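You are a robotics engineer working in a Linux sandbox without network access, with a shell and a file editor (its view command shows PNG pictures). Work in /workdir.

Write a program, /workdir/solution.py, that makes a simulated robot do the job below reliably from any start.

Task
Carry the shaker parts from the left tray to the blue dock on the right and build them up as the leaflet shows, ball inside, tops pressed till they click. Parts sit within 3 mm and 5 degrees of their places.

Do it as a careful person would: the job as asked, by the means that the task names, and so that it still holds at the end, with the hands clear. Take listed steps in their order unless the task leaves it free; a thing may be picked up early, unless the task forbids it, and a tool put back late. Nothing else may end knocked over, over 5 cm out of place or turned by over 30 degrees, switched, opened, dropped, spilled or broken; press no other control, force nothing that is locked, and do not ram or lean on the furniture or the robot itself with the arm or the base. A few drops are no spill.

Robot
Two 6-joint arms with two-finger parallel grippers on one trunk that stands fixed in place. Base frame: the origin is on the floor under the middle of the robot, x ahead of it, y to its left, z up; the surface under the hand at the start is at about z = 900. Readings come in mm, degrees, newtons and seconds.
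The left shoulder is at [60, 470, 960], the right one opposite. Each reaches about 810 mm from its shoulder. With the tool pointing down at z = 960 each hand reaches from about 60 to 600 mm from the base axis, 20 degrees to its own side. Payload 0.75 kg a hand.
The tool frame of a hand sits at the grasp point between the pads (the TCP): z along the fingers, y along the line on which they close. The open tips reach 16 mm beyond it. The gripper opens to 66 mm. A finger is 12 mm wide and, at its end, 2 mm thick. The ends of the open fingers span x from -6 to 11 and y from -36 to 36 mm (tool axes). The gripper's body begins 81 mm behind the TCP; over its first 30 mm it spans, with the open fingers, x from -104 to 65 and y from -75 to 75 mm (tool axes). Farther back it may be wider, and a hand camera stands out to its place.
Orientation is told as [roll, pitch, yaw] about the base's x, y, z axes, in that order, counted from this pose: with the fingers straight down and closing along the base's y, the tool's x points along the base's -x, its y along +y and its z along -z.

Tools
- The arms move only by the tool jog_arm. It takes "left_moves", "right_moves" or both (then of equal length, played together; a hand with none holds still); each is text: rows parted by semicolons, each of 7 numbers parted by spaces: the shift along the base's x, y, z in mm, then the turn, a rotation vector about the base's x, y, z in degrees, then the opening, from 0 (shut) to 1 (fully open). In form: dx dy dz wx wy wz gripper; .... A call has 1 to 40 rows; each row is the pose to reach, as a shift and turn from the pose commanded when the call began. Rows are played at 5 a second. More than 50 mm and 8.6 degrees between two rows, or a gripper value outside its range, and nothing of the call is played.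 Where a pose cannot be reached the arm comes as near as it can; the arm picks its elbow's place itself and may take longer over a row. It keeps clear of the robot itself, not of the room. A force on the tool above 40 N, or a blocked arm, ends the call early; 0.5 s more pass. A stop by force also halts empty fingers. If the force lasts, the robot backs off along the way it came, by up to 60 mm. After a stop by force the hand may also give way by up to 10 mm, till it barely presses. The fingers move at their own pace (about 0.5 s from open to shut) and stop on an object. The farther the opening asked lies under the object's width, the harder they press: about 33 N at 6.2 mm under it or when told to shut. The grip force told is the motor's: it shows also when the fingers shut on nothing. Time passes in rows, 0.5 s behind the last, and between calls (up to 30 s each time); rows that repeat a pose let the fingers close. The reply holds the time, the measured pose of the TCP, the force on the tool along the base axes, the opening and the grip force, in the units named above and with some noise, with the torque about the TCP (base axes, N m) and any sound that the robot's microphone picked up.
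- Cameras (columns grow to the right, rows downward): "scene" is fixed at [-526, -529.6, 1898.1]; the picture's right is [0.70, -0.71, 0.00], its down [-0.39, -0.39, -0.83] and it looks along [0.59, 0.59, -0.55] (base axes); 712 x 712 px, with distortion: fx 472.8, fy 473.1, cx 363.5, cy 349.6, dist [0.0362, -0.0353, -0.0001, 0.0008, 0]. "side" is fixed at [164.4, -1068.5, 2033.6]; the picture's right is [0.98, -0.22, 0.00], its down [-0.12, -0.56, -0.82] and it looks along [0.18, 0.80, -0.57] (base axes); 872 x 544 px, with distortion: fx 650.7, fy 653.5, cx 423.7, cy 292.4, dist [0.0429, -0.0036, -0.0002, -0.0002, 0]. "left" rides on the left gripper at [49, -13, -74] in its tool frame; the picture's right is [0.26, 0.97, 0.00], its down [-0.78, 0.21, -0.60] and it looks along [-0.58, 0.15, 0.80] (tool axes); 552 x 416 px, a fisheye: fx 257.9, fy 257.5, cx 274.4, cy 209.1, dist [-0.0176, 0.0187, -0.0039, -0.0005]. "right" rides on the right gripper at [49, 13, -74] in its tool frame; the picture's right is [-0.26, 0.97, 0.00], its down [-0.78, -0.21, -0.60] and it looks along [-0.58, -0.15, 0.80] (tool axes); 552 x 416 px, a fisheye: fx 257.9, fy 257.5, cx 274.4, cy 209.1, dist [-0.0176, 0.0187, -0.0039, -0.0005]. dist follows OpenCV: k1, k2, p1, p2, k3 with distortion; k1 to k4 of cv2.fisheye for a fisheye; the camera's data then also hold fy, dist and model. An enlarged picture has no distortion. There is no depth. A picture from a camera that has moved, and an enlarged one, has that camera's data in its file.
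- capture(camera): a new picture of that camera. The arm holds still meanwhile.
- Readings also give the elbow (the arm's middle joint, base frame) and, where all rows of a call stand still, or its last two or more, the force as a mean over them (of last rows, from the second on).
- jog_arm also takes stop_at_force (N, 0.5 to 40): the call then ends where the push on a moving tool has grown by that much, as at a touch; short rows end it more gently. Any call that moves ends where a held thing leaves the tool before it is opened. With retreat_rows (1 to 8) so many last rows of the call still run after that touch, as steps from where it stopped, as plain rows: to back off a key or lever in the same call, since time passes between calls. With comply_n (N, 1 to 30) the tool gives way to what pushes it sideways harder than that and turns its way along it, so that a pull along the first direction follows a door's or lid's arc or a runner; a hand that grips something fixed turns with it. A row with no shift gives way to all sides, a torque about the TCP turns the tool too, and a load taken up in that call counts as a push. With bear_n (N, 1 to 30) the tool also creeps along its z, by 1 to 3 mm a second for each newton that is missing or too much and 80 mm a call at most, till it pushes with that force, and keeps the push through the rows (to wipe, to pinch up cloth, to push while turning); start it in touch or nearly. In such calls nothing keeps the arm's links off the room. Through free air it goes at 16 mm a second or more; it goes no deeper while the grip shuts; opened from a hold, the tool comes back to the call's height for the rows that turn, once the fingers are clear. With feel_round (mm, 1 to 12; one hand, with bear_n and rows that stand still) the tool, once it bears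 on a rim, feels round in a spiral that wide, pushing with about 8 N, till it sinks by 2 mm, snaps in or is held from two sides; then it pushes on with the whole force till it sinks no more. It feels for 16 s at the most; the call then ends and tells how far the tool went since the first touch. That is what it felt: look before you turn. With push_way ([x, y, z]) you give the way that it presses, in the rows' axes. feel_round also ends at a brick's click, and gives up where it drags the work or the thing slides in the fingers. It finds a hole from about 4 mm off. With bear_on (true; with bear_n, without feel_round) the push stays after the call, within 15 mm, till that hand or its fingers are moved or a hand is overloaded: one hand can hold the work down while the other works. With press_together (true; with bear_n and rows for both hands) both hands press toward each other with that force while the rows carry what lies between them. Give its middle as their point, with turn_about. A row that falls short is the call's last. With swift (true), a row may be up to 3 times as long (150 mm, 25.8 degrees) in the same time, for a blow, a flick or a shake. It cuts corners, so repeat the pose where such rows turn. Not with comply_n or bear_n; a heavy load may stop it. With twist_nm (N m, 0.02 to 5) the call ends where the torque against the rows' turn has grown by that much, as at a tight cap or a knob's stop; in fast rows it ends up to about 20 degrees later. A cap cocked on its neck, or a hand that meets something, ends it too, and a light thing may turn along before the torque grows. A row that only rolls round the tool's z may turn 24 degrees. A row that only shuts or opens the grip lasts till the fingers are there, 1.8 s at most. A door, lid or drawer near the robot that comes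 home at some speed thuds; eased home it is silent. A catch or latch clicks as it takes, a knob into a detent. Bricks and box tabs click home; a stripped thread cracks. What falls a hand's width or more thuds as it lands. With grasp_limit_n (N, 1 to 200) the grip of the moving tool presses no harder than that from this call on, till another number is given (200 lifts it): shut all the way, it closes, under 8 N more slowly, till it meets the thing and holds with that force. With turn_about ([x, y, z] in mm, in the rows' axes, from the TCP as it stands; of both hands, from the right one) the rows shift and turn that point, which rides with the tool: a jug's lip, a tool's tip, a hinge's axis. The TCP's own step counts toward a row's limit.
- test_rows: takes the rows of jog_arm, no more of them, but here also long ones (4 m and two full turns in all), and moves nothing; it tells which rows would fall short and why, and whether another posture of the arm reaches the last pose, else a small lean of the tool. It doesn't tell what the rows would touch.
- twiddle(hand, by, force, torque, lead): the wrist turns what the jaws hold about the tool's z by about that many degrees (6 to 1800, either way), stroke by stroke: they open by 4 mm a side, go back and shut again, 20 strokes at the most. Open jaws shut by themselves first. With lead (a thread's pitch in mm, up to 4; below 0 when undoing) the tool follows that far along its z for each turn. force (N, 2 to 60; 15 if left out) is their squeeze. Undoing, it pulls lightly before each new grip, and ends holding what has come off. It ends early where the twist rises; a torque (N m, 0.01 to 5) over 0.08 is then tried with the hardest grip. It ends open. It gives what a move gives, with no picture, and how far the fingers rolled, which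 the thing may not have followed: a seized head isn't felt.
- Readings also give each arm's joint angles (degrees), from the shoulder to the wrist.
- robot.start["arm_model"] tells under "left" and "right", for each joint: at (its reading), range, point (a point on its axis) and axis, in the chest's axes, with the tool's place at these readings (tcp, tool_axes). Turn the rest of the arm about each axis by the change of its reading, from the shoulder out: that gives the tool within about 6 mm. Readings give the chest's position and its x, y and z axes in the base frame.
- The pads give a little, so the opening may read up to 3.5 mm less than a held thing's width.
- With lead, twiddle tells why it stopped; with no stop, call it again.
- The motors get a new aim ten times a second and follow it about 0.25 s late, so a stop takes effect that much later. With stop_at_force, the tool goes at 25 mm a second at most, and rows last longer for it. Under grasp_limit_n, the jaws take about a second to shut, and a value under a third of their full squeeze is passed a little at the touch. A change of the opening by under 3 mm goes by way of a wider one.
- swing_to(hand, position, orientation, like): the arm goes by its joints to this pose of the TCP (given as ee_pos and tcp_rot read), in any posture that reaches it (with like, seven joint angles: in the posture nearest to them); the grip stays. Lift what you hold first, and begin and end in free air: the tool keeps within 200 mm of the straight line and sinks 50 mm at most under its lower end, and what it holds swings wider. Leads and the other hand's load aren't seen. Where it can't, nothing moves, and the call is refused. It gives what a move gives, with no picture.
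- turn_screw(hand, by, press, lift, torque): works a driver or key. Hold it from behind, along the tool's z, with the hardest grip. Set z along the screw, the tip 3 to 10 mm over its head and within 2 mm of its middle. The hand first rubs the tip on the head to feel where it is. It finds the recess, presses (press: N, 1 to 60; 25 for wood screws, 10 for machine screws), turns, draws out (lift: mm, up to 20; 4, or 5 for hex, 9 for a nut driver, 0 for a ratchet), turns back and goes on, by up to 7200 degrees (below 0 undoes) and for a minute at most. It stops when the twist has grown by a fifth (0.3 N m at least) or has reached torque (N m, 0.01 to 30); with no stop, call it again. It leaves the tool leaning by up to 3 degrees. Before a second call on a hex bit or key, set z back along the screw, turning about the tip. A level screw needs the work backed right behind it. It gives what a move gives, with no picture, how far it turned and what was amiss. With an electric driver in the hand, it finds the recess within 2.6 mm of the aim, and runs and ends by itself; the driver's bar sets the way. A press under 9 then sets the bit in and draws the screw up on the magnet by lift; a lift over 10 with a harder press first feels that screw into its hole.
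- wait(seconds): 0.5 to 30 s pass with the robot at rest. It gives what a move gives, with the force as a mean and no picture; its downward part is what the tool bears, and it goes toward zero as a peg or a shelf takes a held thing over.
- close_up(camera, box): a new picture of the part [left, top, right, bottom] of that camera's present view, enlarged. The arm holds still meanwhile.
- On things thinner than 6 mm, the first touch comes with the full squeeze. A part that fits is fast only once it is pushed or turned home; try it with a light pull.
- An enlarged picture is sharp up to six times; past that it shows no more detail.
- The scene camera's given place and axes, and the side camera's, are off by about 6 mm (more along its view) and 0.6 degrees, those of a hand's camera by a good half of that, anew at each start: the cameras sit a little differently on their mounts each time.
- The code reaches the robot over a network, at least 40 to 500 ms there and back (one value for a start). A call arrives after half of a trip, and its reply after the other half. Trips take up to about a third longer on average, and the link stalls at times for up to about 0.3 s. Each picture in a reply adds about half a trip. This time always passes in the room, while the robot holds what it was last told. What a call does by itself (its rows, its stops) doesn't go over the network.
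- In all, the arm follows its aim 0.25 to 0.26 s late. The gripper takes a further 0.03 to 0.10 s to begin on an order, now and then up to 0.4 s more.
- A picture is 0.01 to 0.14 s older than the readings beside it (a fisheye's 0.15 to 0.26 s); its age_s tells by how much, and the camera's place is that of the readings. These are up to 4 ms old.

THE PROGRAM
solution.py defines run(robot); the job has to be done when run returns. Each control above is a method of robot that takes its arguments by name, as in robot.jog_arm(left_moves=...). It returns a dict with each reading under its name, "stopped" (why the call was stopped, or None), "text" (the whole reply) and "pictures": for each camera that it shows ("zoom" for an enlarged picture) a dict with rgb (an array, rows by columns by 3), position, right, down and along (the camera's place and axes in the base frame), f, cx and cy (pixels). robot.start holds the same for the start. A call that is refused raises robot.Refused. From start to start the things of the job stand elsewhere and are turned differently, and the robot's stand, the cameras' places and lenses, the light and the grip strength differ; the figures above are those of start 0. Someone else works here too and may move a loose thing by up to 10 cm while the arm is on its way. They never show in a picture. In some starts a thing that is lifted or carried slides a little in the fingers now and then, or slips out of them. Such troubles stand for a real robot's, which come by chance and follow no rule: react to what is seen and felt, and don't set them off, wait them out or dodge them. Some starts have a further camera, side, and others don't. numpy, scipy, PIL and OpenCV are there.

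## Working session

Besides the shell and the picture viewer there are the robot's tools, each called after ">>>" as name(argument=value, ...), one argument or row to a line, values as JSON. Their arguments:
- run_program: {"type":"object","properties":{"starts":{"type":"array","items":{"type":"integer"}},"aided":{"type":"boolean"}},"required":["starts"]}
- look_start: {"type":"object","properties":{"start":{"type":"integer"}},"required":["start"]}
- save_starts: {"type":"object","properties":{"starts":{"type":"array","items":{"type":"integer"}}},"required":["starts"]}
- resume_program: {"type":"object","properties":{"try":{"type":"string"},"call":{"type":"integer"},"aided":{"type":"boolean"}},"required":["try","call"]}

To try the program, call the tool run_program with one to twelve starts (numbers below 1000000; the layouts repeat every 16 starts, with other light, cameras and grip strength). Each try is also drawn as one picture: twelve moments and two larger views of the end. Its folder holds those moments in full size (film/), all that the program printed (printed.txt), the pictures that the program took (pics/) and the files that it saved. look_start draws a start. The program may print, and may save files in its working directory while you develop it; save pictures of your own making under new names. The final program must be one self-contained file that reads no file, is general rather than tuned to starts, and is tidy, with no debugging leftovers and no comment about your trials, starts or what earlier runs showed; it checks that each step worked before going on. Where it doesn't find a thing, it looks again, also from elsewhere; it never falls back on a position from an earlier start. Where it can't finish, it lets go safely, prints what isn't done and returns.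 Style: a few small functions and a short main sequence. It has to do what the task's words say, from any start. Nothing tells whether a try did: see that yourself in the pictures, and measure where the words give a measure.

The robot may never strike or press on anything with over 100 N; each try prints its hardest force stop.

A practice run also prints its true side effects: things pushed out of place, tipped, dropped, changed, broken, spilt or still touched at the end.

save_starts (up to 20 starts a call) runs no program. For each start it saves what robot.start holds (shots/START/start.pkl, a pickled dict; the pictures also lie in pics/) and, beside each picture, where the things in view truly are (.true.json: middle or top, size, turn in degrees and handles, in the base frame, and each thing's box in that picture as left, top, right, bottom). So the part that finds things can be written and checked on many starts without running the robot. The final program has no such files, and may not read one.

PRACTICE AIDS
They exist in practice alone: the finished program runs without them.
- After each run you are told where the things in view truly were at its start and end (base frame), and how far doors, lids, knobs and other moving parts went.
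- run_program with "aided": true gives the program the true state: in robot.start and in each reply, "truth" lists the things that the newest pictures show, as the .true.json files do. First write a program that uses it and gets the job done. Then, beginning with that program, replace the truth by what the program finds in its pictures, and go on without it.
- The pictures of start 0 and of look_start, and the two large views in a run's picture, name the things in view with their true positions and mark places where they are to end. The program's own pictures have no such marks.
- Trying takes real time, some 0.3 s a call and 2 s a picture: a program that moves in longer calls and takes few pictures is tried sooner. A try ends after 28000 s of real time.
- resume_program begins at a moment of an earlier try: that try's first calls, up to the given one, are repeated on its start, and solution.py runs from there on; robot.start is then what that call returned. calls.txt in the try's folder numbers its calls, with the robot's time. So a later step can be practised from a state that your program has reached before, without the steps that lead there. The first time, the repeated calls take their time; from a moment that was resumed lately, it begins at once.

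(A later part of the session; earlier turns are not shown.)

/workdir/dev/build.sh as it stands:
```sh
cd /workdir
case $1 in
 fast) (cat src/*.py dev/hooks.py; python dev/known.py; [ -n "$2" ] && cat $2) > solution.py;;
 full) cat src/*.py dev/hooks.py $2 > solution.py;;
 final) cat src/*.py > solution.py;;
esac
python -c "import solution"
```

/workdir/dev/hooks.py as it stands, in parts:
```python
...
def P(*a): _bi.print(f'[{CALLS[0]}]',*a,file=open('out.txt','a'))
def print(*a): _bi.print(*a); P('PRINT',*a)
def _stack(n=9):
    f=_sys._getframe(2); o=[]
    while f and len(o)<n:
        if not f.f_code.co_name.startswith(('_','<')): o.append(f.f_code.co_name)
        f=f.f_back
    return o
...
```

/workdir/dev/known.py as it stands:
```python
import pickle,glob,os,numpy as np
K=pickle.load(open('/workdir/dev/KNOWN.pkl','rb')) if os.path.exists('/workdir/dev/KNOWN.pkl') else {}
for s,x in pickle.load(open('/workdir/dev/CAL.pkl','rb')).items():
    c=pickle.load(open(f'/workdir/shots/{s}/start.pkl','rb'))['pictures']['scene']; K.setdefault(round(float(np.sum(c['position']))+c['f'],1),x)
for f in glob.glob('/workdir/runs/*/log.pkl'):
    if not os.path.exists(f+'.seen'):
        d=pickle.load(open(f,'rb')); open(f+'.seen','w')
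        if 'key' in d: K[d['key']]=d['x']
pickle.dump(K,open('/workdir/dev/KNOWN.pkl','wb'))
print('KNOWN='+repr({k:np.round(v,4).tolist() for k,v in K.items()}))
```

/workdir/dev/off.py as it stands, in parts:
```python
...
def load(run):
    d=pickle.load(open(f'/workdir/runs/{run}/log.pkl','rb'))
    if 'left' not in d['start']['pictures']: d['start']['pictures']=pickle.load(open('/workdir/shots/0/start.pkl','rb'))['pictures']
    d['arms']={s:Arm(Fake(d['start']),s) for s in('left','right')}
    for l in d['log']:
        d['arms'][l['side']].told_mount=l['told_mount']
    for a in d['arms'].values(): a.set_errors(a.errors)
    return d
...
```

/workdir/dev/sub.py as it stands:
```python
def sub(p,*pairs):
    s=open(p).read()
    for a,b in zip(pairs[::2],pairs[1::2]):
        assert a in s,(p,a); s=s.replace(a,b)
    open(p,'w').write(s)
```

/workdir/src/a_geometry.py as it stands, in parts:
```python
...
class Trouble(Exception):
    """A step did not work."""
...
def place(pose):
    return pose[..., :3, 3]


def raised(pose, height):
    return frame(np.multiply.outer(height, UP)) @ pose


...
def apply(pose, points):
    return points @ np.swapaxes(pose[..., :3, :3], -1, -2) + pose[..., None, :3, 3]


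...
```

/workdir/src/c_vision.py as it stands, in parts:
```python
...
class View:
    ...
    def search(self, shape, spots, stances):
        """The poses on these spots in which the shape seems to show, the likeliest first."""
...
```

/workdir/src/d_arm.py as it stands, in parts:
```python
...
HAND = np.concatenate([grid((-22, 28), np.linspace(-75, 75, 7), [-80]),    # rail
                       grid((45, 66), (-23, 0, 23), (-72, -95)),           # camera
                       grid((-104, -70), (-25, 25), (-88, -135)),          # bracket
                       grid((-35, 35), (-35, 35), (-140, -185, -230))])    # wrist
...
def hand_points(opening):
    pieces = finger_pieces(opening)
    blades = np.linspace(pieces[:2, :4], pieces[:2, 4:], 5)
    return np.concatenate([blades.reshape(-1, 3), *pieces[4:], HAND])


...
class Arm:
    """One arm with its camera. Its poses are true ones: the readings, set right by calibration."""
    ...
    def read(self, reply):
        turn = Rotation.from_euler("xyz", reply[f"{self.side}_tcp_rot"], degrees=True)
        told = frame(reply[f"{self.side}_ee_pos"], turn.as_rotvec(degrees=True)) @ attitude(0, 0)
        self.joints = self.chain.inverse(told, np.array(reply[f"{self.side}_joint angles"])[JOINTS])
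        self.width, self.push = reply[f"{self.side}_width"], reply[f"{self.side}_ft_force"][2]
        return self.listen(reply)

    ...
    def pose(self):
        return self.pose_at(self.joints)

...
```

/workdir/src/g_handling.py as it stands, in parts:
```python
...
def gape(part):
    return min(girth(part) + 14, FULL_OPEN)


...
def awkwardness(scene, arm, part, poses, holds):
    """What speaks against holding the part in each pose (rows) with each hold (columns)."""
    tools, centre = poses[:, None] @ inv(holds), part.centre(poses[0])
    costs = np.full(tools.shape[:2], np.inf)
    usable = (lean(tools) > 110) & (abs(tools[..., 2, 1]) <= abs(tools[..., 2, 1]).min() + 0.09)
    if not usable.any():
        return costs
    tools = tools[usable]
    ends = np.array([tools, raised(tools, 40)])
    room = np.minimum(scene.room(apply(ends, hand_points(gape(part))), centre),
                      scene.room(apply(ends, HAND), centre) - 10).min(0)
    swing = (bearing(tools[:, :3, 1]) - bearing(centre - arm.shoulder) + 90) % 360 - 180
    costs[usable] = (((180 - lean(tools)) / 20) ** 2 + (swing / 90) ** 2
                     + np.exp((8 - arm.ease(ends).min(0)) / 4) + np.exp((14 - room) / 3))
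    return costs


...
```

```bash
cd /workdir && python - <<'E'
exec(open('dev/sub.py').read())
sub('src/g_handling.py','''    ends = np.array([tools, raised(tools, 40)])
    room = np.minimum(scene.room(apply(ends, hand_points(gape(part))), centre),
                      scene.room(apply(ends, HAND), centre) - 10).min(0)
''','''    ends = np.array([tools, raised(tools, 40)])
    ease = np.minimum(*map(arm.ease, ends))
    room = np.minimum(scene.room(apply(ends, hand_points(gape(part))), centre),
                      scene.room(apply(ends, HAND), centre) - 10).min(0)
''','arm.ease(ends).min(0)','ease')
E
python dev/plantest.py
```

```text
tin 87 0 87 r c13 tilt 22->65 lean 0 q6 33->108 3.6s
tin 87 90 87 r c12 tilt 27->60 lean 0 q6 -40->-98 2.5s
tin 87 180 87 r c11 tilt 42->45 lean 0 q6 94->-85 3.9s
tin 87 -90 87 r c12 tilt 32->55 lean 0 q6 -86->-80 2.1s
tin 87 0 180 l c53 tilt 50->43 lean 87 q6 5->87 | r c12 tilt 32->55 lean 0 q6 14->-80 3.8s
strainer 116 0 116 r c21 tilt 26->65 lean 25 q6 33->-107 2.4s
strainer 116 90 116 r c20 tilt 31->60 lean 25 q6 -40->98 2.4s
strainer 116 180 116 r c20 tilt 46->45 lean 25 q6 103->-91 3.4s
strainer 116 -90 116 r c24 tilt 21->70 lean 25 q6 108->112 2.1s
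strainer 116 0 180 l c52 tilt 50->14 lean 116 q6 6->99 | r c21 tilt 36->55 lean 25 q6 20->83 4.8s
cap 90 0 90 r c14 tilt 25->37 lean 28 q6 34->54 4.4s
cap 90 90 90 r c13 tilt 40->50 lean 0 q6 -41->89 2.8s
cap 90 180 90 r c12 tilt 50->40 lean 0 q6 109->88 4.0s
cap 90 -90 90 r c15 tilt 25->37 lean 28 q6 -73->91 2.3s
cap 90 0 180 l c54 tilt 50->40 lean 90 q6 6->75 | l c12 tilt 40->50 lean 0 q6 -71->96 6.0s
jigger 93 0 93 r c14 tilt 28->65 lean 0 q6 33->-112 3.5s
jigger 93 90 93 l c13 tilt 53->40 lean 0 q6 -59->90 2.6s
jigger 93 180 93 r c12 tilt 48->45 lean 0 q6 107->-83 4.1s
jigger 93 -90 93 r c19 tilt 23->55 lean 15 q6 -74->78 2.1s
jigger 93 0 180 l c52 tilt 50->37 lean 93 q6 6->89 | r c14 tilt 33->60 lean 0 q6 15->76 4.1s
```

```bash
cd /workdir && cat > dev/drop.py <<'E'


# ======== development: let go of each part once in mid-carry, to practise the recovery
_pl2=Arm.play; DROPPED={}; RNG=[]
def _pd(self,aims,openings=None):
    st=_stack()
    if not RNG: RNG.append(np.random.default_rng(int(abs(self.joints.sum())*1000)+globals().get('SEED',0)))
    if self.load and openings is None and DROPPED.get(self.load,0)<1 and ('travel' in st or 'bring_over' in st) and RNG[0].random()<len(aims)/45:
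        k=RNG[0].integers(len(aims)); aims=list(aims[:k+3]); was=self.opening
        _pl2(self,aims,[was]*k+[min(was+25,66)]*(len(aims)-k)); P('INJECTED',self.load.name,place(self.pose@self.hold),st[:4])
        _pl2(self,[self.aim]*4,[self.opening]*2+[was]*2)
        DROPPED[self.load]=DROPPED.get(self.load,0)+1
        raise Trouble('injected drop')
    return _pl2(self,aims,openings)
Arm.play=_pd
E
cat > dev/rep.sh <<'E'
for d in /workdir/runs/$1_start*; do echo "== $(basename $d)"; grep -h "PRINT\|INJECTED\|TEXT\|MOVED\|thud\|real \|tamp" $d/out.txt | grep -v "injected drop" | sed 's/; the commanded pose.*//; s/PRINT //' | cut -c1-${2:-130}; done
E
bash dev/build.sh fast dev/drop.py
```

```text
(no output)
```

>>> run_program(
  starts=[4,5,6,7,9,13],
  aided=true,
)

```text
start 4: the program ran to its end; ended at 2068 s after 855 calls; force stops 0; side effects: sk tin is still touched; picture: runs/019_start4/film.png
truly, at the start (base frame, mm): shaker tin middle [360.0, 380.0, 957.0], turned -90.0 degrees; chilling ball middle [456.0, 403.0, 920.0], turned -147.0 degrees; copper jigger middle [534.0, 162.0, 935.0], turned -84.0 degrees; strainer top middle [372.0, 227.0, 930.0], turned 91.0 degrees; shaker cap middle [285.0, 202.0, 911.0], turned 43.0 degrees; plastic cup middle [400.0, 510.0, 944.0], turned -90.0 degrees; shaker dock middle [420.0, -370.0, 920.0], turned -90.0 degrees; drying tray middle [405.0, 285.0, 906.0], turned -90.0 degrees; plastic cup middle [510.0, 510.0, 944.0], turned 10.0 degrees; plastic cup middle [360.0, 610.0, 944.0], turned 60.0 degrees; plastic cup middle [470.0, 600.0, 944.0], turned -40.0 degrees; lane five send button middle [629.0, -494.0, 902.0], slid to -0.0 (shut 0.0, open 2.0); sponge middle [370.0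, -810.0, 916.0]; lane two send button middle [621.0, 202.0, 902.0], slid to -0.0 (shut 0.0, open 2.0); lane one send button middle [650.0, 437.0, 902.0], slid to -0.0 (shut 0.0, open 2.0)
truly, at the end (base frame, mm): shaker tin middle [220.0, 39.0, 863.0], turned 41.0 degrees; chilling ball middle [456.0, 403.0, 920.0], turned -146.0 degrees; copper jigger middle [534.0, 162.0, 935.0], turned -84.0 degrees; strainer top middle [372.0, 227.0, 930.0], turned 91.0 degrees; shaker cap middle [285.0, 202.0, 911.0], turned 43.0 degrees; plastic cup middle [400.0, 510.0, 944.0], turned -90.0 degrees; plastic cup middle [360.0, 610.0, 944.0], turned 60.0 degrees; shaker dock middle [420.0, -370.0, 920.0], turned -90.0 degrees; drying tray middle [405.0, 285.0, 906.0], turned -90.0 degrees; plastic cup middle [510.0, 510.0, 944.0], turned 10.0 degrees; plastic cup middle [470.0, 600.0, 944.0], turned -40.0 degrees; tall glass middle [400.0, 740.0, 975.0], turned -90.0 degrees
truly, parts that move: lane five send button slides from 0 (shut) to 2 (open) mm: -0 at the start, -0 to -0 on the way, -0 at the end; lane two send button slides from 0 (shut) to 2 (open) mm: -0 at the start, -0 to -0 on the way, -0 at the end; lane one send button slides from 0 (shut) to 2 (open) mm: -0 at the start, -0 to -0 on the way, -0 at the end; lane three send button slides from 0 (shut) to 2 (open) mm: -0 at the start, -0 to -0 on the way, -0 at the end; lane four send button slides from 0 (shut) to 2 (open) mm: -0 at the start, -0 to -0 on the way, -0 at the end; lane six send button slides from 0 (shut) to 2 (open) mm: -0 at the start, -0 to -0 on the way, -0 at the end
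Mishap: injected drop.
Mishap: the tin does not show where it was expected.
Mishap: the tin does not show where it was expected.
Giving up: the tin is nowhere to be seen.
Not done: tin, ball, strainer, cap, jigger.

start 5: the program ran to its end; ended at 983 s after 666 calls; force stops 0; side effects: none; picture: runs/019_start5/film.png
truly, at the start (base frame, mm): shaker tin middle [433.0, 377.0, 957.0], turned -18.0 degrees; chilling ball middle [557.0, 342.0, 916.0], turned 44.0 degrees; copper jigger middle [550.0, 192.0, 935.0], turned 174.0 degrees; strainer top middle [365.0, 181.0, 930.0], turned -89.0 degrees; shaker cap middle [406.0, 249.0, 915.0], turned -11.0 degrees; drying tray middle [398.0, 272.0, 906.0], turned -89.0 degrees; shaker dock middle [420.0, -370.0, 920.0], turned -90.0 degrees; plastic cup middle [400.0, 510.0, 944.0], turned -90.0 degrees; lane five send button middle [629.0, -494.0, 902.0], slid to -0.0 (shut 0.0, open 2.0); sponge middle [370.0, -810.0, 916.0]; lane two send button middle [621.0, 202.0, 902.0], slid to -0.0 (shut 0.0, open 2.0); plastic cup middle [510.0, 510.0, 944.0], turned 10.0 degrees
truly, at the end (base frame, mm): shaker tin middle [420.0, -337.0, 969.0], turned -104.0 degrees; chilling ball middle [420.0, -333.0, 936.0], turned -49.0 degrees; copper jigger middle [420.0, -414.0, 951.0], turned 170.0 degrees; strainer top middle [420.0, -337.0, 1039.0], turned -31.0 degrees; shaker cap middle [420.0, -337.0, 1062.0], turned 113.0 degrees; plastic cup middle [400.0, 510.0, 944.0], turned -90.0 degrees; plastic cup middle [360.0, 610.0, 944.0], turned 60.0 degrees; shaker dock middle [420.0, -370.0, 920.0], turned -90.0 degrees; drying tray middle [398.0, 272.0, 906.0], turned -89.0 degrees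; plastic cup middle [510.0, 510.0, 944.0], turned 10.0 degrees; plastic cup middle [470.0, 600.0, 944.0], turned -40.0 degrees; tall glass middle [400.0, 740.0, 975.0], turned -90.0 degrees
truly, parts that move: lane five send button slides from 0 (shut) to 2 (open) mm: -0 at the start, -0 to -0 on the way, -0 at the end; lane two send button slides from 0 (shut) to 2 (open) mm: -0 at the start, -0 to -0 on the way, -0 at the end; lane one send button slides from 0 (shut) to 2 (open) mm: -0 at the start, -0 to -0 on the way, -0 at the end; lane three send button slides from 0 (shut) to 2 (open) mm: -0 at the start, -0 to -0 on the way, -0 at the end; lane four send button slides from 0 (shut) to 2 (open) mm: -0 at the start, -0 to -0 on the way, -0 at the end; shaker lid turns from 0 (shut) to 100 (open) degrees: 100 at the start, 100 to 100 on the way, 100 at the end; lane six send button slides from 0 (shut) to 2 (open) mm: -0 at the start, -0 to -0 on the way, -0 at the end
Mishap: injected drop.
Mishap: injected drop.
The shaker is built.

start 6: the program ran to its end; ended at 1604 s after 666 calls; force stops 0; side effects: none; picture: runs/019_start6/film.png
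truly, at the start (base frame, mm): shaker tin middle [573.0, 245.0, 953.0], turned 57.0 degrees; chilling ball middle [438.0, 339.0, 920.0], turned -12.0 degrees; copper jigger middle [288.0, 140.0, 935.0], turned -180.0 degrees; strainer top middle [417.0, 52.0, 926.0], turned -171.0 degrees; shaker cap middle [528.0, 337.0, 911.0], turned -56.0 degrees; tall glass middle [400.0, 690.0, 975.0], turned -90.0 degrees; plastic cup middle [360.0, 560.0, 944.0], turned 60.0 degrees; lid middle [580.0, 700.0, 1129.0], turned -70.0 degrees; orange juice bottle middle [580.0, 700.0, 1016.0], turned -70.0 degrees; plastic cup middle [470.0, 550.0, 944.0], turned -40.0 degrees; plastic cup middle [400.0, 460.0, 944.0], turned -90.0 degrees; drying tray middle [405.0, 235.0, 906.0], turned -90.0 degrees; lane three send button middle [607.0, -80.0, 902.0], slid to -0.0 (shut 0.0, open 2.0); shaker dock middle [420.0, -420.0, 920.0], turned -90.0 degrees; jigger middle [600.0, 580.0, 944.0], turned -90.0 degrees; plastic cup middle [510.0, 460.0, 944.0], turned 10.0 degrees
truly, at the end (base frame, mm): shaker tin middle [338.0, -216.0, 25.0], turned -47.0 degrees; chilling ball middle [438.0, 339.0, 920.0], turned -12.0 degrees; copper jigger middle [288.0, 140.0, 935.0], turned -180.0 degrees; strainer top middle [417.0, 52.0, 926.0], turned -171.0 degrees; shaker cap middle [528.0, 337.0, 911.0], turned -56.0 degrees; plastic cup middle [400.0, 460.0, 944.0], turned -90.0 degrees; plastic cup middle [360.0, 560.0, 944.0], turned 60.0 degrees; shaker dock middle [420.0, -420.0, 920.0], turned -90.0 degrees; plastic cup middle [470.0, 550.0, 944.0], turned -40.0 degrees; plastic cup middle [510.0, 460.0, 944.0], turned 10.0 degrees; drying tray middle [405.0, 235.0, 906.0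], turned -90.0 degrees; tall glass middle [400.0, 690.0, 975.0], turned -90.0 degrees; lid middle [580.0, 700.0, 1129.0], turned -70.0 degrees
truly, parts that move: lane three send button slides from 0 (shut) to 2 (open) mm: -0 at the start, -0 to -0 on the way, -0 at the end; lane one send button slides from 0 (shut) to 2 (open) mm: -0 at the start, -0 to -0 on the way, -0 at the end; lane two send button slides from 0 (shut) to 2 (open) mm: -0 at the start, -0 to -0 on the way, -0 at the end; shaker lid turns from 0 (shut) to 100 (open) degrees: 100 at the start, 100 to 100 on the way, 100 at the end; lane four send button slides from 0 (shut) to 2 (open) mm: -0 at the start, -0 to -0 on the way, -0 at the end; lane five send button slides from 0 (shut) to 2 (open) mm: -0 at the start, -0 to -0 on the way, -0 at the end
Mishap: the tin does not show where it was expected.
Mishap: injected drop.
Giving up: the tin is nowhere to be seen.
Not done: tin, ball, strainer, cap, jigger.

start 7: the program ran to its end; ended at 1321 s after 772 calls; force stops 0; side effects: none; picture: runs/019_start7/film.png
truly, at the start (base frame, mm): shaker tin middle [442.0, 135.0, 957.0], turned 178.0 degrees; chilling ball middle [566.0, 285.0, 916.0], turned -116.0 degrees; copper jigger middle [379.0, 320.0, 939.0], turned -178.0 degrees; strainer top middle [355.0, 150.0, 930.0], turned -91.0 degrees; shaker cap middle [532.0, 179.0, 911.0], turned 161.0 degrees; drying tray middle [392.0, 240.0, 906.0], turned -91.0 degrees; shaker dock middle [420.0, -420.0, 920.0], turned -90.0 degrees; plastic cup middle [400.0, 460.0, 944.0], turned -90.0 degrees; plastic cup middle [510.0, 460.0, 944.0], turned 10.0 degrees; plastic cup middle [360.0, 560.0, 944.0], turned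 60.0 degrees; lane two send button middle [621.0, 152.0, 902.0], slid to -0.0 (shut 0.0, open 2.0); lane five send button middle [629.0, -544.0, 902.0], slid to -0.0 (shut 0.0, open 2.0); plastic cup middle [470.0, 550.0, 944.0], turned -40.0 degrees; lane four send button middle [611.0, -311.0, 902.0], slid to -0.0 (shut 0.0, open 2.0)
truly, at the end (base frame, mm): shaker tin middle [420.0, -389.0, 969.0], turned 108.0 degrees; chilling ball middle [419.0, -394.0, 936.0], turned 120.0 degrees; copper jigger middle [421.0, -465.0, 951.0], turned 174.0 degrees; strainer top middle [420.0, -389.0, 1039.0], turned 179.0 degrees; shaker cap middle [420.0, -389.0, 1062.0], turned 83.0 degrees; plastic cup middle [400.0, 460.0, 944.0], turned -90.0 degrees; plastic cup middle [360.0, 560.0, 944.0], turned 60.0 degrees; shaker dock middle [420.0, -420.0, 920.0], turned -90.0 degrees; plastic cup middle [470.0, 550.0, 944.0], turned -40.0 degrees; plastic cup middle [510.0, 460.0, 944.0], turned 10.0 degrees; drying tray middle [392.0, 240.0, 906.0], turned -91.0 degrees; tall glass middle [400.0, 690.0, 975.0], turned -90.0 degrees; lid middle [580.0, 700.0, 1129.0], turned -70.0 degrees
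truly, parts that move: lane two send button slides from 0 (shut) to 2 (open) mm: -0 at the start, -0 to -0 on the way, -0 at the end; lane five send button slides from 0 (shut) to 2 (open) mm: -0 at the start, -0 to -0 on the way, -0 at the end; lane four send button slides from 0 (shut) to 2 (open) mm: -0 at the start, -0 to -0 on the way, -0 at the end; lane three send button slides from 0 (shut) to 2 (open) mm: -0 at the start, -0 to -0 on the way, -0 at the end; lane one send button slides from 0 (shut) to 2 (open) mm: -0 at the start, -0 to -0 on the way, -0 at the end
Mishap: injected drop.
Mishap: injected drop.
Mishap: injected drop.
Mishap: injected drop.
The shaker is built.

start 9: the program ran to its end; ended at 1776 s after 1051 calls; force stops 0; side effects: none; picture: runs/019_start9/film.png
truly, at the start (base frame, mm): shaker tin middle [543.0, 366.0, 953.0], turned 15.0 degrees; chilling ball middle [444.0, 314.0, 921.0], turned -93.0 degrees; copper jigger middle [410.0, 173.0, 939.0], turned 179.0 degrees; strainer top middle [331.0, 205.0, 930.0], turned 93.0 degrees; shaker cap middle [422.0, 89.0, 911.0], turned -171.0 degrees; drying tray middle [394.0, 272.0, 906.0], turned -93.0 degrees; plastic cup middle [400.0, 510.0, 944.0], turned -90.0 degrees; lane three send button middle [607.0, -30.0, 902.0], slid to -0.0 (shut 0.0, open 2.0); shaker dock middle [420.0, -370.0, 920.0], turned -90.0 degrees; lane two send button middle [621.0, 202.0, 902.0], slid to -0.0 (shut 0.0, open 2.0); plastic cup middle [510.0, 510.0, 944.0], turned 10.0 degrees; lane four send button middle [611.0, -261.0, 902.0], slid to -0.0 (shut 0.0, open 2.0)
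truly, at the end (base frame, mm): shaker tin middle [421.0, -338.0, 969.0], turned 170.0 degrees; chilling ball middle [420.0, -338.0, 936.0], turned 150.0 degrees; copper jigger middle [420.0, -414.0, 951.0], turned 68.0 degrees; strainer top middle [421.0, -338.0, 1039.0], turned 73.0 degrees; shaker cap middle [421.0, -338.0, 1062.0], turned 31.0 degrees; plastic cup middle [400.0, 510.0, 944.0], turned -90.0 degrees; plastic cup middle [360.0, 610.0, 944.0], turned 60.0 degrees; shaker dock middle [420.0, -370.0, 920.0], turned -90.0 degrees; drying tray middle [394.0, 272.0, 906.0], turned -93.0 degrees; plastic cup middle [510.0, 510.0, 944.0], turned 10.0 degrees; plastic cup middle [470.0, 600.0, 944.0], turned -40.0 degrees; tall glass middle [400.0, 740.0, 975.0], turned -90.0 degrees
truly, parts that move: lane three send button slides from 0 (shut) to 2 (open) mm: -0 at the start, -0 to -0 on the way, -0 at the end; lane two send button slides from 0 (shut) to 2 (open) mm: -0 at the start, -0 to -0 on the way, -0 at the end; lane four send button slides from 0 (shut) to 2 (open) mm: -0 at the start, -0 to -0 on the way, -0 at the end; lane five send button slides from 0 (shut) to 2 (open) mm: -0 at the start, -0 to -0 on the way, -0 at the end; lane six send button slides from 0 (shut) to 2 (open) mm: -0 at the start, -0 to -0 on the way, -0 at the end; lane one send button slides from 0 (shut) to 2 (open) mm: -0 at the start, -0 to -0 on the way, -0 at the end; shaker lid turns from 0 (shut) to 100 (open) degrees: 100 at the start, 100 to 100 on the way, 100 at the end
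Mishap: injected drop.
Mishap: the tin does not show where it was expected.
Mishap: the tin does not show where it was expected.
Mishap: injected drop.
Mishap: the strainer is not in the right hand.
Mishap: the right arm was stopped: stopped in row 1 (right hand): the held thing left the tool; the commanded pose is now the measured one.
Mishap: the left arm was stopped: stopped in row 3 (left hand): the held thing left the tool; the commanded pose is now the measured one.
Mishap: injected drop.
Mishap: the right arm was stopped: stopped in row 6 (right hand): the held thing left the tool; the commanded pose is now the measured one.
The shaker is built.

start 13: the program ran to its end; ended at 1778 s after 993 calls; force stops 0; side effects: sk ball was dropped, not set down; sk strainer was dropped, not set down; picture: runs/019_start13/film.png
truly, at the start (base frame, mm): shaker tin middle [519.0, 508.0, 953.0], turned 141.0 degrees; chilling ball middle [344.0, 567.0, 916.0], turned 13.0 degrees; copper jigger middle [362.0, 400.0, 939.0], turned -82.0 degrees; strainer top middle [380.0, 249.0, 930.0], turned -70.0 degrees; shaker cap middle [361.0, 338.0, 915.0], turned -59.0 degrees; drying tray middle [383.0, 346.0, 906.0], turned -70.0 degrees; plastic cup middle [350.0, 611.0, 944.0], turned -90.0 degrees; shaker dock middle [370.0, -270.0, 920.0], turned -90.0 degrees; plastic cup middle [460.0, 610.0, 944.0], turned 10.0 degrees; sponge middle [320.0, -710.0, 916.0]; plastic cup middle [310.0, 710.0, 944.0], turned 60.0 degrees; plastic cup middle [420.0, 700.0, 944.0], turned -40.0 degrees; lane five send button middle [579.0, -394.0, 902.0], slid to -0.0 (shut 0.0, open 2.0); lane two send button middle [571.0, 302.0, 902.0], slid to -0.0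 (shut 0.0, open 2.0); lane one send button middle [600.0, 537.0, 902.0], slid to -0.0 (shut 0.0, open 2.0); lane six send button middle [613.0, -627.0, 902.0], slid to -0.0 (shut 0.0, open 2.0)
truly, at the end (base frame, mm): shaker tin middle [370.0, -238.0, 969.0], turned 78.0 degrees; chilling ball middle [369.0, -235.0, 936.0], turned -54.0 degrees; copper jigger middle [369.0, -315.0, 951.0], turned -91.0 degrees; strainer top middle [370.0, -238.0, 1039.0], turned 158.0 degrees; shaker cap middle [370.0, -238.0, 1062.0], turned -53.0 degrees; plastic cup middle [351.0, 614.0, 944.0], turned -88.0 degrees; drying tray middle [383.0, 346.0, 906.0], turned -70.0 degrees; shaker dock middle [370.0, -270.0, 920.0], turned -90.0 degrees; plastic cup middle [460.0, 610.0, 944.0], turned 10.0 degrees; plastic cup middle [310.0, 710.0, 944.0], turned 60.0 degrees; sponge middle [320.0, -710.0, 916.0]; plastic cup middle [420.0, 700.0, 944.0], turned -40.0 degrees
truly, parts that move: lane five send button slides from 0 (shut) to 2 (open) mm: -0 at the start, -0 to -0 on the way, -0 at the end; lane two send button slides from 0 (shut) to 2 (open) mm: -0 at the start, -0 to -0 on the way, -0 at the end; lane one send button slides from 0 (shut) to 2 (open) mm: -0 at the start, -0 to -0 on the way, -0 at the end; lane six send button slides from 0 (shut) to 2 (open) mm: -0 at the start, -0 to -0 on the way, -0 at the end; lane three send button slides from 0 (shut) to 2 (open) mm: -0 at the start, -0 to -0 on the way, -0 at the end; shaker lid turns from 0 (shut) to 100 (open) degrees: 100 at the start, 100 to 100 on the way, 100 at the end; lane four send button slides from 0 (shut) to 2 (open) mm: -0 at the start, -0 to -0 on the way, -0 at the end
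Mishap: injected drop.
Mishap: the fingers did not get round the tin.
Mishap: injected drop.
Mishap: injected drop.
Mishap: injected drop.
Mishap: injected drop.
The shaker is built.
```

```bash
cd /workdir; bash dev/rep.sh 019 125
```

```text
== 019_start13
[60] INJECTED tin [464.1  331.44 967.69] ['follow', 'travel', 'set_down', 'shift']
[165] Mishap: the fingers did not get round the tin.
[296] INJECTED ball [ 342.29  380.88 1017.41] ['follow', 'travel', 'set_down', 'shift']
[512] INJECTED strainer [ 401.71 -217.24 1065.4 ] ['follow', 'travel', 'bring_over', 'put_on']
[735] INJECTED cap [335.95  28.15 927.21] ['follow', 'travel', 'set_down', 'shift']
[859] INJECTED jigger [355.45 240.36 948.25] ['follow', 'travel', 'set_down', 'shift']
[993] The shaker is built.
[993] real 2082 cpu 513 pictures 245
== 019_start4
[49] INJECTED tin [365.02  16.09 925.26] ['follow', 'travel', 'set_down', 'shift']
[229] Mishap: the tin does not show where it was expected.
[278] Mishap: the tin does not show where it was expected.
[854] Giving up: the tin is nowhere to be seen.
[855] Not done: tin, ball, strainer, cap, jigger.
[855] real 3664 cpu 1343 pictures 513
== 019_start5
[310] HEARD thud jog_arm ['play', 'follow', 'travel', 'bring_over'] [8.4, 2.3, 4.2]
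[310] INJECTED strainer [ 450.25 -298.98 1052.63] ['follow', 'travel', 'bring_over', 'put_on']
[438] HEARD thud jog_arm ['play', 'follow', 'travel', 'set_down'] [0.9, 0.0, 0.3]
[438] INJECTED cap [363.12  29.52 938.18] ['follow', 'travel', 'set_down', 'shift']
[666] The shaker is built.
[666] real 1186 cpu 212 pictures 138
== 019_start6
[36] Mishap: the tin does not show where it was expected.
[132] INJECTED tin [ 452.96 -358.29  978.09] ['follow', 'travel', 'bring_over', 'put_on']
[134] HEARD thud jog_arm ['play', 'follow', 'travel', 'park'] [0.6, 0.9, -3.5]
[665] Giving up: the tin is nowhere to be seen.
[666] Not done: tin, ball, strainer, cap, jigger.
[666] real 2463 cpu 944 pictures 367
== 019_start7
[41] INJECTED tin [423.78  97.63 946.16] ['follow', 'travel', 'set_down', 'shift']
[237] INJECTED ball [436.8  125.2  950.56] ['follow', 'travel', 'set_down', 'shift']
[432] INJECTED strainer [ 432.29 -387.07 1034.77] ['follow', 'move', 'settle', 'bring_over']
[464] HEARD snap jog_arm ['play', 'nudge', 'press', 'tamp'] [4.7, 1.4, 15.6]
[468] tamp strainer
[632] INJECTED jigger [376.21 204.34 927.97] ['follow', 'travel', 'set_down', 'shift']
[772] The shaker is built.
[772] real 1364 cpu 209 pictures 164
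== 019_start9
[127] INJECTED tin [545.57 367.66 942.81] ['follow', 'move', 'travel', 'set_down']
[165] Mishap: the tin does not show where it was expected.
[218] Mishap: the tin does not show where it was expected.
[428] INJECTED ball [363.15  30.44 937.68] ['follow', 'travel', 'set_down', 'shift']
[574] Mishap: the strainer is not in the right hand.
[575] Mishap: the right arm was stopped: stopped in row 1 (right hand): the held thing left the tool
[831] Mishap: the left arm was stopped: stopped in row 3 (left hand): the held thing left the tool
[879] INJECTED jigger [364.13 -10.16 931.94] ['follow', 'travel', 'set_down', 'shift']
[966] Mishap: the right arm was stopped: stopped in row 6 (right hand): the held thing left the tool
[1051] The shaker is built.
[1051] real 2032 cpu 524 pictures 279
```

```bash
cd /workdir && grep -A60 INJECTED runs/019_start4/out.txt | grep "tin\|PRINT\|plan\|placing" | grep -v "scan ((" | cut -c1-190 | head -28;  grep -A30 INJECTED runs/019_start6/out.txt | grep "tin\|PRINT\|HEARD" | grep -v "scan ((" | cut -c1-190 | head -8
```

```text
[49] INJECTED tin [365.02  16.09 925.26] ['follow', 'travel', 'set_down', 'shift']
[50] PRINT Mishap: injected drop.
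[63]   #21 r seen_at_goal/install tin 0.08 [0.08, 0.12] d [-0.56 -0.08 -0.06  0.02 -0.18] at [ 418.6 -341.2  968.7] lean 0.2 ([220.0, 39.0, 863.0], 140)
[63] seen_at_goal ('tin', False)
[68]   #23 l scan/scan_for tin 0.47 [0.3, 0.47, 0.2] d [-2.05  2.86 -1.54  0.43 -1.29] at [216.1 -43.5 925.5] lean 85.7 ([220.0, 39.0, 863.0], 140)
[69]   #24 l scan/scan_for tin 0.45 [0.45, 0.46, 0.19] d [ 0.07  0.3  -0.03  0.01 -0.04] at [210.5   1.6 925.8] lean 87.0 ([220.0, 39.0, 863.0], 140)
[75]   #28 l scan/scan_for tin 0.40 [0.4, 0.44, 0.38] d [ 1.05  0.76  0.02  0.02 -0.01] at [238.9 -35.3 925.8] lean 87.0 ([220.0, 39.0, 863.0], 140)
[84]   #33 l scan/scan_for tin 0.49 [0.28, 0.49, 0.2] d [-0.   -0.68  0.04 -2.03  0.29] at [390.  203.7 931.7] lean 85.0 ([220.0, 39.0, 863.0], 140)
[85]   #34 l scan/scan_for tin 0.48 [0.35, 0.48, 0.35] d [-1.91 -0.26 -0.43  0.05 -2.47] at [239.8 116.6 952.4] lean 177.5 ([220.0, 39.0, 863.0], 140)
[96]   #39 l scan/scan_for tin 0.42 [0.33, 0.42, 0.31] d [ 1.46 -1.42  0.56 -0.47  0.14] at [458.  202.9 930.8] lean 86.5 ([220.0, 39.0, 863.0], 140)
[100]   #41 l scan/scan_for tin 0.48 [0.48, 0.49, 0.31] d [-1.28  0.29 -0.1  -0.07  0.  ] at [522.  212.1 925.8] lean 86.9 ([220.0, 39.0, 863.0], 140)
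[101]   #42 l scan/scan_for tin 0.45 [0.38, 0.43, 0.45] d [  -2.7  -107.84    6.62 -177.97   13.3 ] at [278.3 276.7 928.3] lean 91.5 ([220.0, 39.0, 863.0], 140)
[102]   #43 l scan/scan_for tin 0.37 [0.37, 0.4, 0.22] d [ 0.67  0.68 -0.04  0.01 -0.  ] at [278.8 170.  925.7] lean 87.0 ([220.0, 39.0, 863.0], 140)
[103]   #44 l scan/scan_for tin 0.43 [0.23, 0.43, 0.38] d [-0.45  0.06 -0.77  1.38  0.11] at [279.  226.9 923.8] lean 88.4 ([220.0, 39.0, 863.0], 140)
[112]   #47 l scan/scan_for tin 0.44 [0.44, 0.47, 0.3] d [ 0.83  1.2  -0.07 -0.03 -0.  ] at [514.  305.5 925.7] lean 87.0 ([220.0, 39.0, 863.0], 140)
[117]   #49 r scan/scan_for tin 0.53 [0.29, 0.53, 0.29] d [-3.23  0.43 -1.48  8.77  0.02] at [ 383.8 -348.8  948.3] lean 78.2 ([220.0, 39.0, 863.0], 140)
[121]   #51 r scan/scan_for tin 0.57 [0.42, 0.57, 0.39] d [-1.28 -0.79  0.46 -0.12 -3.71] at [ 401.7 -336.6  969.4] lean 176.3 ([220.0, 39.0, 863.0], 140)
[130]   #57 r scan/scan_for tin 0.39 [0.2, 0.33, 0.39] d [   2.45 -107.12    5.03  179.41    6.89] at [ 247.6 -343.4  924.9] lean 93.5 ([220.0, 39.0, 863.0], 140)
[136]   #61 r scan/scan_for tin 0.46 [0.36, 0.46, 0.19] d [-0.89  0.48 -0.65 -1.2   0.2 ] at [ 416.3 -366.1  942.3] lean 85.8 ([220.0, 39.0, 863.0], 140)
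[145]   #65 l scan/scan_for tin 0.43 [0.43, 0.45, 0.39] d [ 1.12  2.    0.03 -0.02 -0.  ] at [329.8 366.3 929.8] lean 87.0 ([220.0, 39.0, 863.0], 140)
[146]   #66 l scan/scan_for tin 0.43 [0.23, 0.43, 0.31] d [-1.86 -0.63 -0.69 -3.23  0.1 ] at [519.5 221.4 928.1] lean 83.8 ([220.0, 39.0, 863.0], 140)
[147]   #67 l scan/scan_for tin 0.60 [0.3, 0.45, 0.6] d [-105.46  -22.47    3.19   39.2  -169.25] at [425.4 515.5 917.7] lean 99.3 ([220.0, 39.0, 863.0], 140)
[152]   #70 l scan/scan_for tin 0.57 [0.57, 0.63, 0.27] d [ 0.21 -0.78  0.13 -0.02 -0.01] at [358.1 592.3 952.9] lean 0.0 ([220.0, 39.0, 863.0], 140)
[160]   #76 l scan/scan_for tin 0.79 [0.5, 0.79, 0.27] d [-1.38  2.9   7.05 -0.8  -2.19] at [377.2 523.4 959.8] lean 2.3 ([220.0, 39.0, 863.0], 140)
[132] INJECTED tin [ 452.96 -358.29  978.09] ['follow', 'travel', 'bring_over', 'put_on']
[133] PRINT Mishap: injected drop.
[134] HEARD thud jog_arm ['play', 'follow', 'travel', 'park'] [0.6, 0.9, -3.5]
[145]   #40 r seen_at_goal/install tin 0.10 [0.1, 0.12] d [ 0.05 -0.15  0.09 -0.03  0.2 ] at [ 419.3 -387.1  968.9] lean 0.2 ([338.0, -216.0, 25.0], 87)
[145] seen_at_goal ('tin', False)
[153]   #44 r scan/scan_for tin 0.44 [0.44, 0.47, 0.46] d [ 2.45  4.57  0.03 -0.06 -0.04] at [ 414.2 -463.9  968.8] lean 0.1 ([338.0, -216.0, 25.0], 87)
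[154]   #45 r scan/scan_for tin 0.51 [0.38, 0.51, 0.27] d [-0.25  0.38  0.07 -0.    1.24] at [ 316.6 -410.9  924.7] lean 88.2 ([338.0, -216.0, 25.0], 87)
[165]   #52 r scan/scan_for tin 0.60 [0.44, 0.6, 0.42] d [ 0.07  1.1   1.21 -0.36 -6.54] at [ 402.8 -377.8  970.4] lean 173.4 ([338.0, -216.0, 25.0], 87)
```

```bash
cd /workdir && cat > dev/ev.py <<'E'
"""events: after each mishap, truth of the part and the true-place sightings"""
import re,sys,glob
for f in sorted(glob.glob(f'/workdir/runs/{sys.argv[1]}*/out.txt')):
    print('==',f.split('/')[-2]); L=open(f).read().split('\n'); want=0; last=''
    for l in L:
        m=re.search(r'\[(\d+)\] +#(\d+) (.) (\w+)/\w+ ([a-z ]+) ([\d.]+) (\[.*?\] )?d .* at \[(.*?)\] lean ([\d.]+) \(\[(.*?)\], (\d+)\)',l)
        if 'INJECTED' in l or 'STOPPED' in l or 'not in the' in l: print('  ',re.sub(r'stopped in.*one|\'','',l)[:110],'| before',last); want=1
        if m:
            last=m[10].replace('.0','')
            if want: print('      ->',m[5],last,'tilt',m[11]); want=0
E
python dev/ev.py 019
```

```text
== 019_start13
   [60] INJECTED tin [464.1  331.44 967.69] [follow, travel, set_down, shift] | before 519, 509, 978
      -> tin 544, 410, 926 tilt 87
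   [296] INJECTED ball [ 342.29  380.88 1017.41] [follow, travel, set_down, shift] | before 341, 567, 943
      -> ball 322, 405, 920 tilt 145
   [512] INJECTED strainer [ 401.71 -217.24 1065.4 ] [follow, travel, bring_over, put_on] | before 335, 28, 964
      -> strainer 400, 72, 923 tilt 115
   [735] INJECTED cap [335.95  28.15 927.21] [follow, travel, set_down, shift] | before 363, 337, 944
      -> cap 335, 20, 911 tilt 0
   [859] INJECTED jigger [355.45 240.36 948.25] [follow, travel, set_down, shift] | before 362, 399, 967
      -> jigger 354, 313, 939 tilt 0
== 019_start4
   [49] INJECTED tin [365.02  16.09 925.26] [follow, travel, set_down, shift] | before 359, 381, 984
      -> tin 220, 39, 863 tilt 140
== 019_start5
   [310] INJECTED strainer [ 450.25 -298.98 1052.63] [follow, travel, bring_over, put_on] | before 361, 26, 957
      -> strainer 430, -241, 926 tilt 0
   [438] INJECTED cap [363.12  29.52 938.18] [follow, travel, set_down, shift] | before 407, 247, 942
      -> cap 374, 92, 911 tilt 0
== 019_start6
   [132] INJECTED tin [ 452.96 -358.29  978.09] [follow, travel, bring_over, put_on] | before 370, -14, 980
      -> tin 338, -216, 25 tilt 87
== 019_start7
   [41] INJECTED tin [423.78  97.63 946.16] [follow, travel, set_down, shift] | before 444, 134, 988
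      -> tin 444, 133, 957 tilt 0
   [237] INJECTED ball [436.8  125.2  950.56] [follow, travel, set_down, shift] | before 566, 285, 948
      -> ball 398, 163, 920 tilt 57
   [432] INJECTED strainer [ 432.29 -387.07 1034.77] [follow, move, settle, bring_over] | before 422, -387, 1067
      -> strainer 421, -389, 1040 tilt 0
   [632] INJECTED jigger [376.21 204.34 927.97] [follow, travel, set_down, shift] | before 380, 320, 972
      -> jigger 378, 282, 939 tilt 0
== 019_start9
   [127] INJECTED tin [545.57 367.66 942.81] [follow, move, travel, set_down] | before 543, 366, 978
      -> tin 469, 371, 935 tilt 93
   [428] INJECTED ball [363.15  30.44 937.68] [follow, travel, set_down, shift] | before 444, 314, 943
      -> ball 364, 50, 916 tilt 19
   [574] PRINT Mishap: the strainer is not in the right hand. | before 362, -12, 926
   [575] STOPPED  [play, follow, move, park, let_go, take_stock, build, run, run] | before 362, -12, 926
      -> strainer 359, -11, 926 tilt 0
   [831] STOPPED  [play, follow, travel, set_down, shift, fetch, install, build, run] | before 410, 173, 966
      -> jigger 412, 177, 939 tilt 0
   [879] INJECTED jigger [364.13 -10.16 931.94] [follow, travel, set_down, shift] | before 413, 178, 964
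      -> jigger 387, 134, 921 tilt 87
   [966] STOPPED  [play, follow, move, pick, fetch, install, build, run, run] | before 362, -10, 935
      -> jigger 364, -12, 935 tilt 0
```

```bash
cd /workdir && cat > dev/cut.py <<'E'
import re,sys
run,a,b=sys.argv[1],int(sys.argv[2]),int(sys.argv[3]); pat=sys.argv[4] if len(sys.argv)>4 else ''
for l in open(f'/workdir/runs/{run}/out.txt'):
    m=re.match(r'\[(\d+)\]',l)
    if m and a<=int(m[1])<=b and 'scan ((' not in l and re.search(pat,l):
        l=re.sub(r' d \[.*?\] at',' at',l); l=re.sub(r'/\w+','',l); l=re.sub(r'\.0\b','',l); print(re.sub(' +',' ',l.rstrip())[:150])
E
python dev/cut.py 019_start13 60 200 "tin|PRINT|plac|land"; echo;  python dev/cut.py 019_start9 127 262 "tin|PRINT|plac|land"
```

```text
[60] INJECTED tin [464.1 331.44 967.69] ['follow', 'travel', 'set_down', 'shift']
[61] PRINT Mishap: injected drop.
[74] #27 r seen_at_goal tin 0.13 [0.06, 0.13] at [ 370.2 -244.8 973.3] lean 5.7 ([544, 410, 926], 87)
[74] seen_at_goal ('tin', False)
[79] #29 l scan tin 0.88 [0.49, 0.88, 0.33] at [550. 412.9 931.6] lean 88.2 ([544, 410, 926], 87)
[83] #31 l scan tin 0.94 [0.43, 0.94, 0.45] at [550.4 411.5 931. ] lean 86.5 ([544, 410, 926], 87)
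[84] plan ('right', 'tin', '43673179107.5', 'tilt 42')
[94] plan ('left', 'tin', '21.2', 'tilt 7')
[94] plan ('right', 'tin', '43673179107.6', 'tilt 42')
[98] #39 l pick tin 0.94 [0.69, 0.94] at [553. 410.5 928.2] lean 86.6 ([544, 410, 926], 87)
[104] #40 l pick tin 0.89 [0.89, 0.88] at [551.7 411.7 927.5] lean 86.6 ([544, 410, 926], 87)
[111] #41 l pick tin 0.95 [0.95, 0.95] at [551.3 411.9 927.8] lean 86.6 ([544, 410, 926], 87)
[115] #42 l check_hold tin 0.88 [0.88, 0.92] at [550.7 412.6 954.5] lean 86.7 ([544, 410, 953], 87)
[115] pick ('left', 'tin', 'tilt 7 width 53')
[115] placing lean 12 tilt 68
[119] #43 l check_hold tin 0.73 [0.73, 0.73] at [341.7 -13.6 985.1] lean 11.2 ([337, -15, 984], 12)
[130] landed [-0.4 -0.32 -0.51] 4.3
[139] #45 r scan tin 0.92 [0.82, 0.92, 0.31] at [329.1 -11.5 955.6] lean 0.4 ([323, -9, 953], 0)
[143] #47 r scan tin 0.76 [0.76, 0.79, 0.33] at [330.3 -10.3 953.2] lean 0 ([323, -9, 953], 0)
[143] plan ('right', 'tin', '0.4', 'tilt 5')
[146] #48 r pick tin 0.86 [0.78, 0.86] at [329.7 -10.7 955.3] lean 0.3 ([323, -9, 953], 0)
[151] #49 r pick tin 0.88 [0.88, 0.89] at [329.7 -11. 954.9] lean 0.3 ([323, -9, 953], 0)
[165] #50 r pick tin 0.88 [0.88, 0.88] at [329.6 -11.2 954.4] lean 0.3 ([323, -9, 953], 0)
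[165] PRINT Mishap: the fingers did not get round the tin.
[177] #53 r seen_at_goal tin 0.15 [0.07, 0.15] at [ 371.3 -241.1 973.5] lean 5.1 ([323, -9, 953], 0)
[177] seen_at_goal ('tin', False)
[181] #55 r scan tin 0.82 [0.82, 0.8, 0.29] at [329.9 -10.7 953.4] lean 0.1 ([323, -9, 953], 0)
[186] #58 r scan tin 0.78 [0.78, 0.79, 0.33] at [330. -10.6 953.2] lean 0.1 ([323, -9, 953], 0)
[186] plan ('right', 'tin', '0.4', 'tilt 5')
[189] #59 r pick tin 0.88 [0.8, 0.88] at [329.6 -10.7 955.2] lean 0.3 ([323, -9, 953], 0)
[194] #60 r pick tin 0.86 [0.86, 0.87] at [329.8 -11.1 955. ] lean 0.3 ([323, -9, 953], 0)
[200] #61 r pick tin 0.90 [0.9, 0.9] at [329.7 -11.1 954.8] lean 0.3 ([323, -9, 953], 0)

[127] INJECTED tin [545.57 367.66 942.81] ['follow', 'move', 'travel', 'set_down']
[128] PRINT Mishap: injected drop.
[141] #47 r seen_at_goal tin 0.09 [0.09, 0.12] at [ 425.9 -338.9 968.8] lean 0 ([469, 371, 935], 93)
[141] seen_at_goal ('tin', False)
[146] #49 l scan tin 0.76 [0.36, 0.52, 0.76] at [474.4 372.4 934.3] lean 93.6 ([469, 371, 935], 93)
[151] #52 l scan tin 0.56 [0.56, 0.6, 0.35] at [503.2 493.8 952.8] lean 0 ([469, 371, 935], 93)
[152] #53 l scan tin 0.71 [0.48, 0.55, 0.71] at [474.6 373.1 935. ] lean 93.6 ([469, 371, 935], 93)
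[154] plan ('right', 'tin', '43673179111', 'tilt 49')
[158] #57 l scan tin 0.36 [0.27, 0.36, 0.27] at [402.8 163.7 955.5] lean 3.7 ([469, 371, 935], 93)
[162] #59 l scan tin 0.85 [0.46, 0.58, 0.85] at [326.2 218.8 959.5] lean 168.5 ([469, 371, 935], 93)
[162] plan ('left', 'tin', '57.3', 'tilt 28')
[162] plan ('right', 'tin', '102.9', 'tilt 64')
[165] #60 l pick tin 0.10 [0.1, 0.1] at [324.3 217.2 959.5] lean 168.5 ([469, 371, 935], 93)
[165] PRINT Mishap: the tin does not show where it was expected.
[177] #63 r seen_at_goal tin 0.10 [0.1, 0.13] at [ 426. -339.1 968.8] lean 0 ([469, 371, 935], 93)
[177] seen_at_goal ('tin', False)
[186] #67 l scan tin 0.38 [0.23, 0.38, 0.28] at [244.5 336.4 925.9] lean 86.8 ([469, 371, 935], 93)
[192] #71 l scan tin 0.55 [0.33, 0.55, 0.3] at [335.8 120. 925.9] lean 87.7 ([469, 371, 935], 93)
[193] #72 l scan tin 0.46 [0.46, 0.45, 0.22] at [336. 61.7 925.7] lean 87.1 ([469, 371, 935], 93)
[194] #73 l scan tin 0.36 [0.24, 0.36, 0.32] at [248. 59.2 925.6] lean 87.6 ([469, 371, 935], 93)
[201] #76 l scan tin 0.56 [0.37, 0.56, 0.35] at [471.3 372.4 930.6] lean 86.7 ([469, 371, 935], 93)
[205] #78 l scan tin 0.71 [0.39, 0.52, 0.71] at [474.7 372.9 934.9] lean 93.5 ([469, 371, 935], 93)
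[205] plan ('right', 'tin', '43673179111', 'tilt 48')
[214] #82 l scan tin 0.85 [0.48, 0.56, 0.85] at [326.2 218.9 959.5] lean 168.4 ([469, 371, 935], 93)
[215] plan ('left', 'tin', '56.7', 'tilt 23')
[215] plan ('right', 'tin', '95.2', 'tilt 64')
[218] #84 l pick tin 0.11 [0.11, 0.12] at [322.8 218.5 959.5] lean 168.4 ([469, 371, 935], 93)
[218] PRINT Mishap: the tin does not show where it was expected.
[230] #87 r seen_at_goal tin 0.08 [0.08, 0.13] at [ 426.2 -339. 968.9] lean 0 ([469, 371, 935], 93)
[230] seen_at_goal ('tin', False)
[239] #91 l scan tin 0.36 [0.17, 0.36, 0.31] at [243.4 108.7 925.2] lean 88.1 ([469, 371, 935], 93)
[245] #95 l scan tin 0.55 [0.4, 0.55, 0.29] at [335.6 119.2 925.6] lean 87.8 ([469, 371, 935], 93)
[246] #96 l scan tin 0.45 [0.45, 0.46, 0.21] at [332.1 60.5 925.8] lean 87 ([469, 371, 935], 93)
[250] #98 l scan tin 0.39 [0.28, 0.39, 0.38] at [272.2 259.7 928.5] lean 86 ([469, 371, 935], 93)
[254] #100 l scan tin 0.56 [0.38, 0.56, 0.32] at [472.4 372. 930.2] lean 87.3 ([469, 371, 935], 93)
[255] #101 l scan tin 0.47 [0.3, 0.47, 0.44] at [516.4 291.9 928.7] lean 86.9 ([469, 371, 935], 93)
[260] #104 l scan tin 0.41 [0.41, 0.4, 0.21] at [457.1 289. 930. ] lean 87 ([469, 371, 935], 93)
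[261] #105 l scan tin 0.42 [0.33, 0.42, 0.33] at [519.1 295.8 924.8] lean 88.9 ([469, 371, 935], 93)
```

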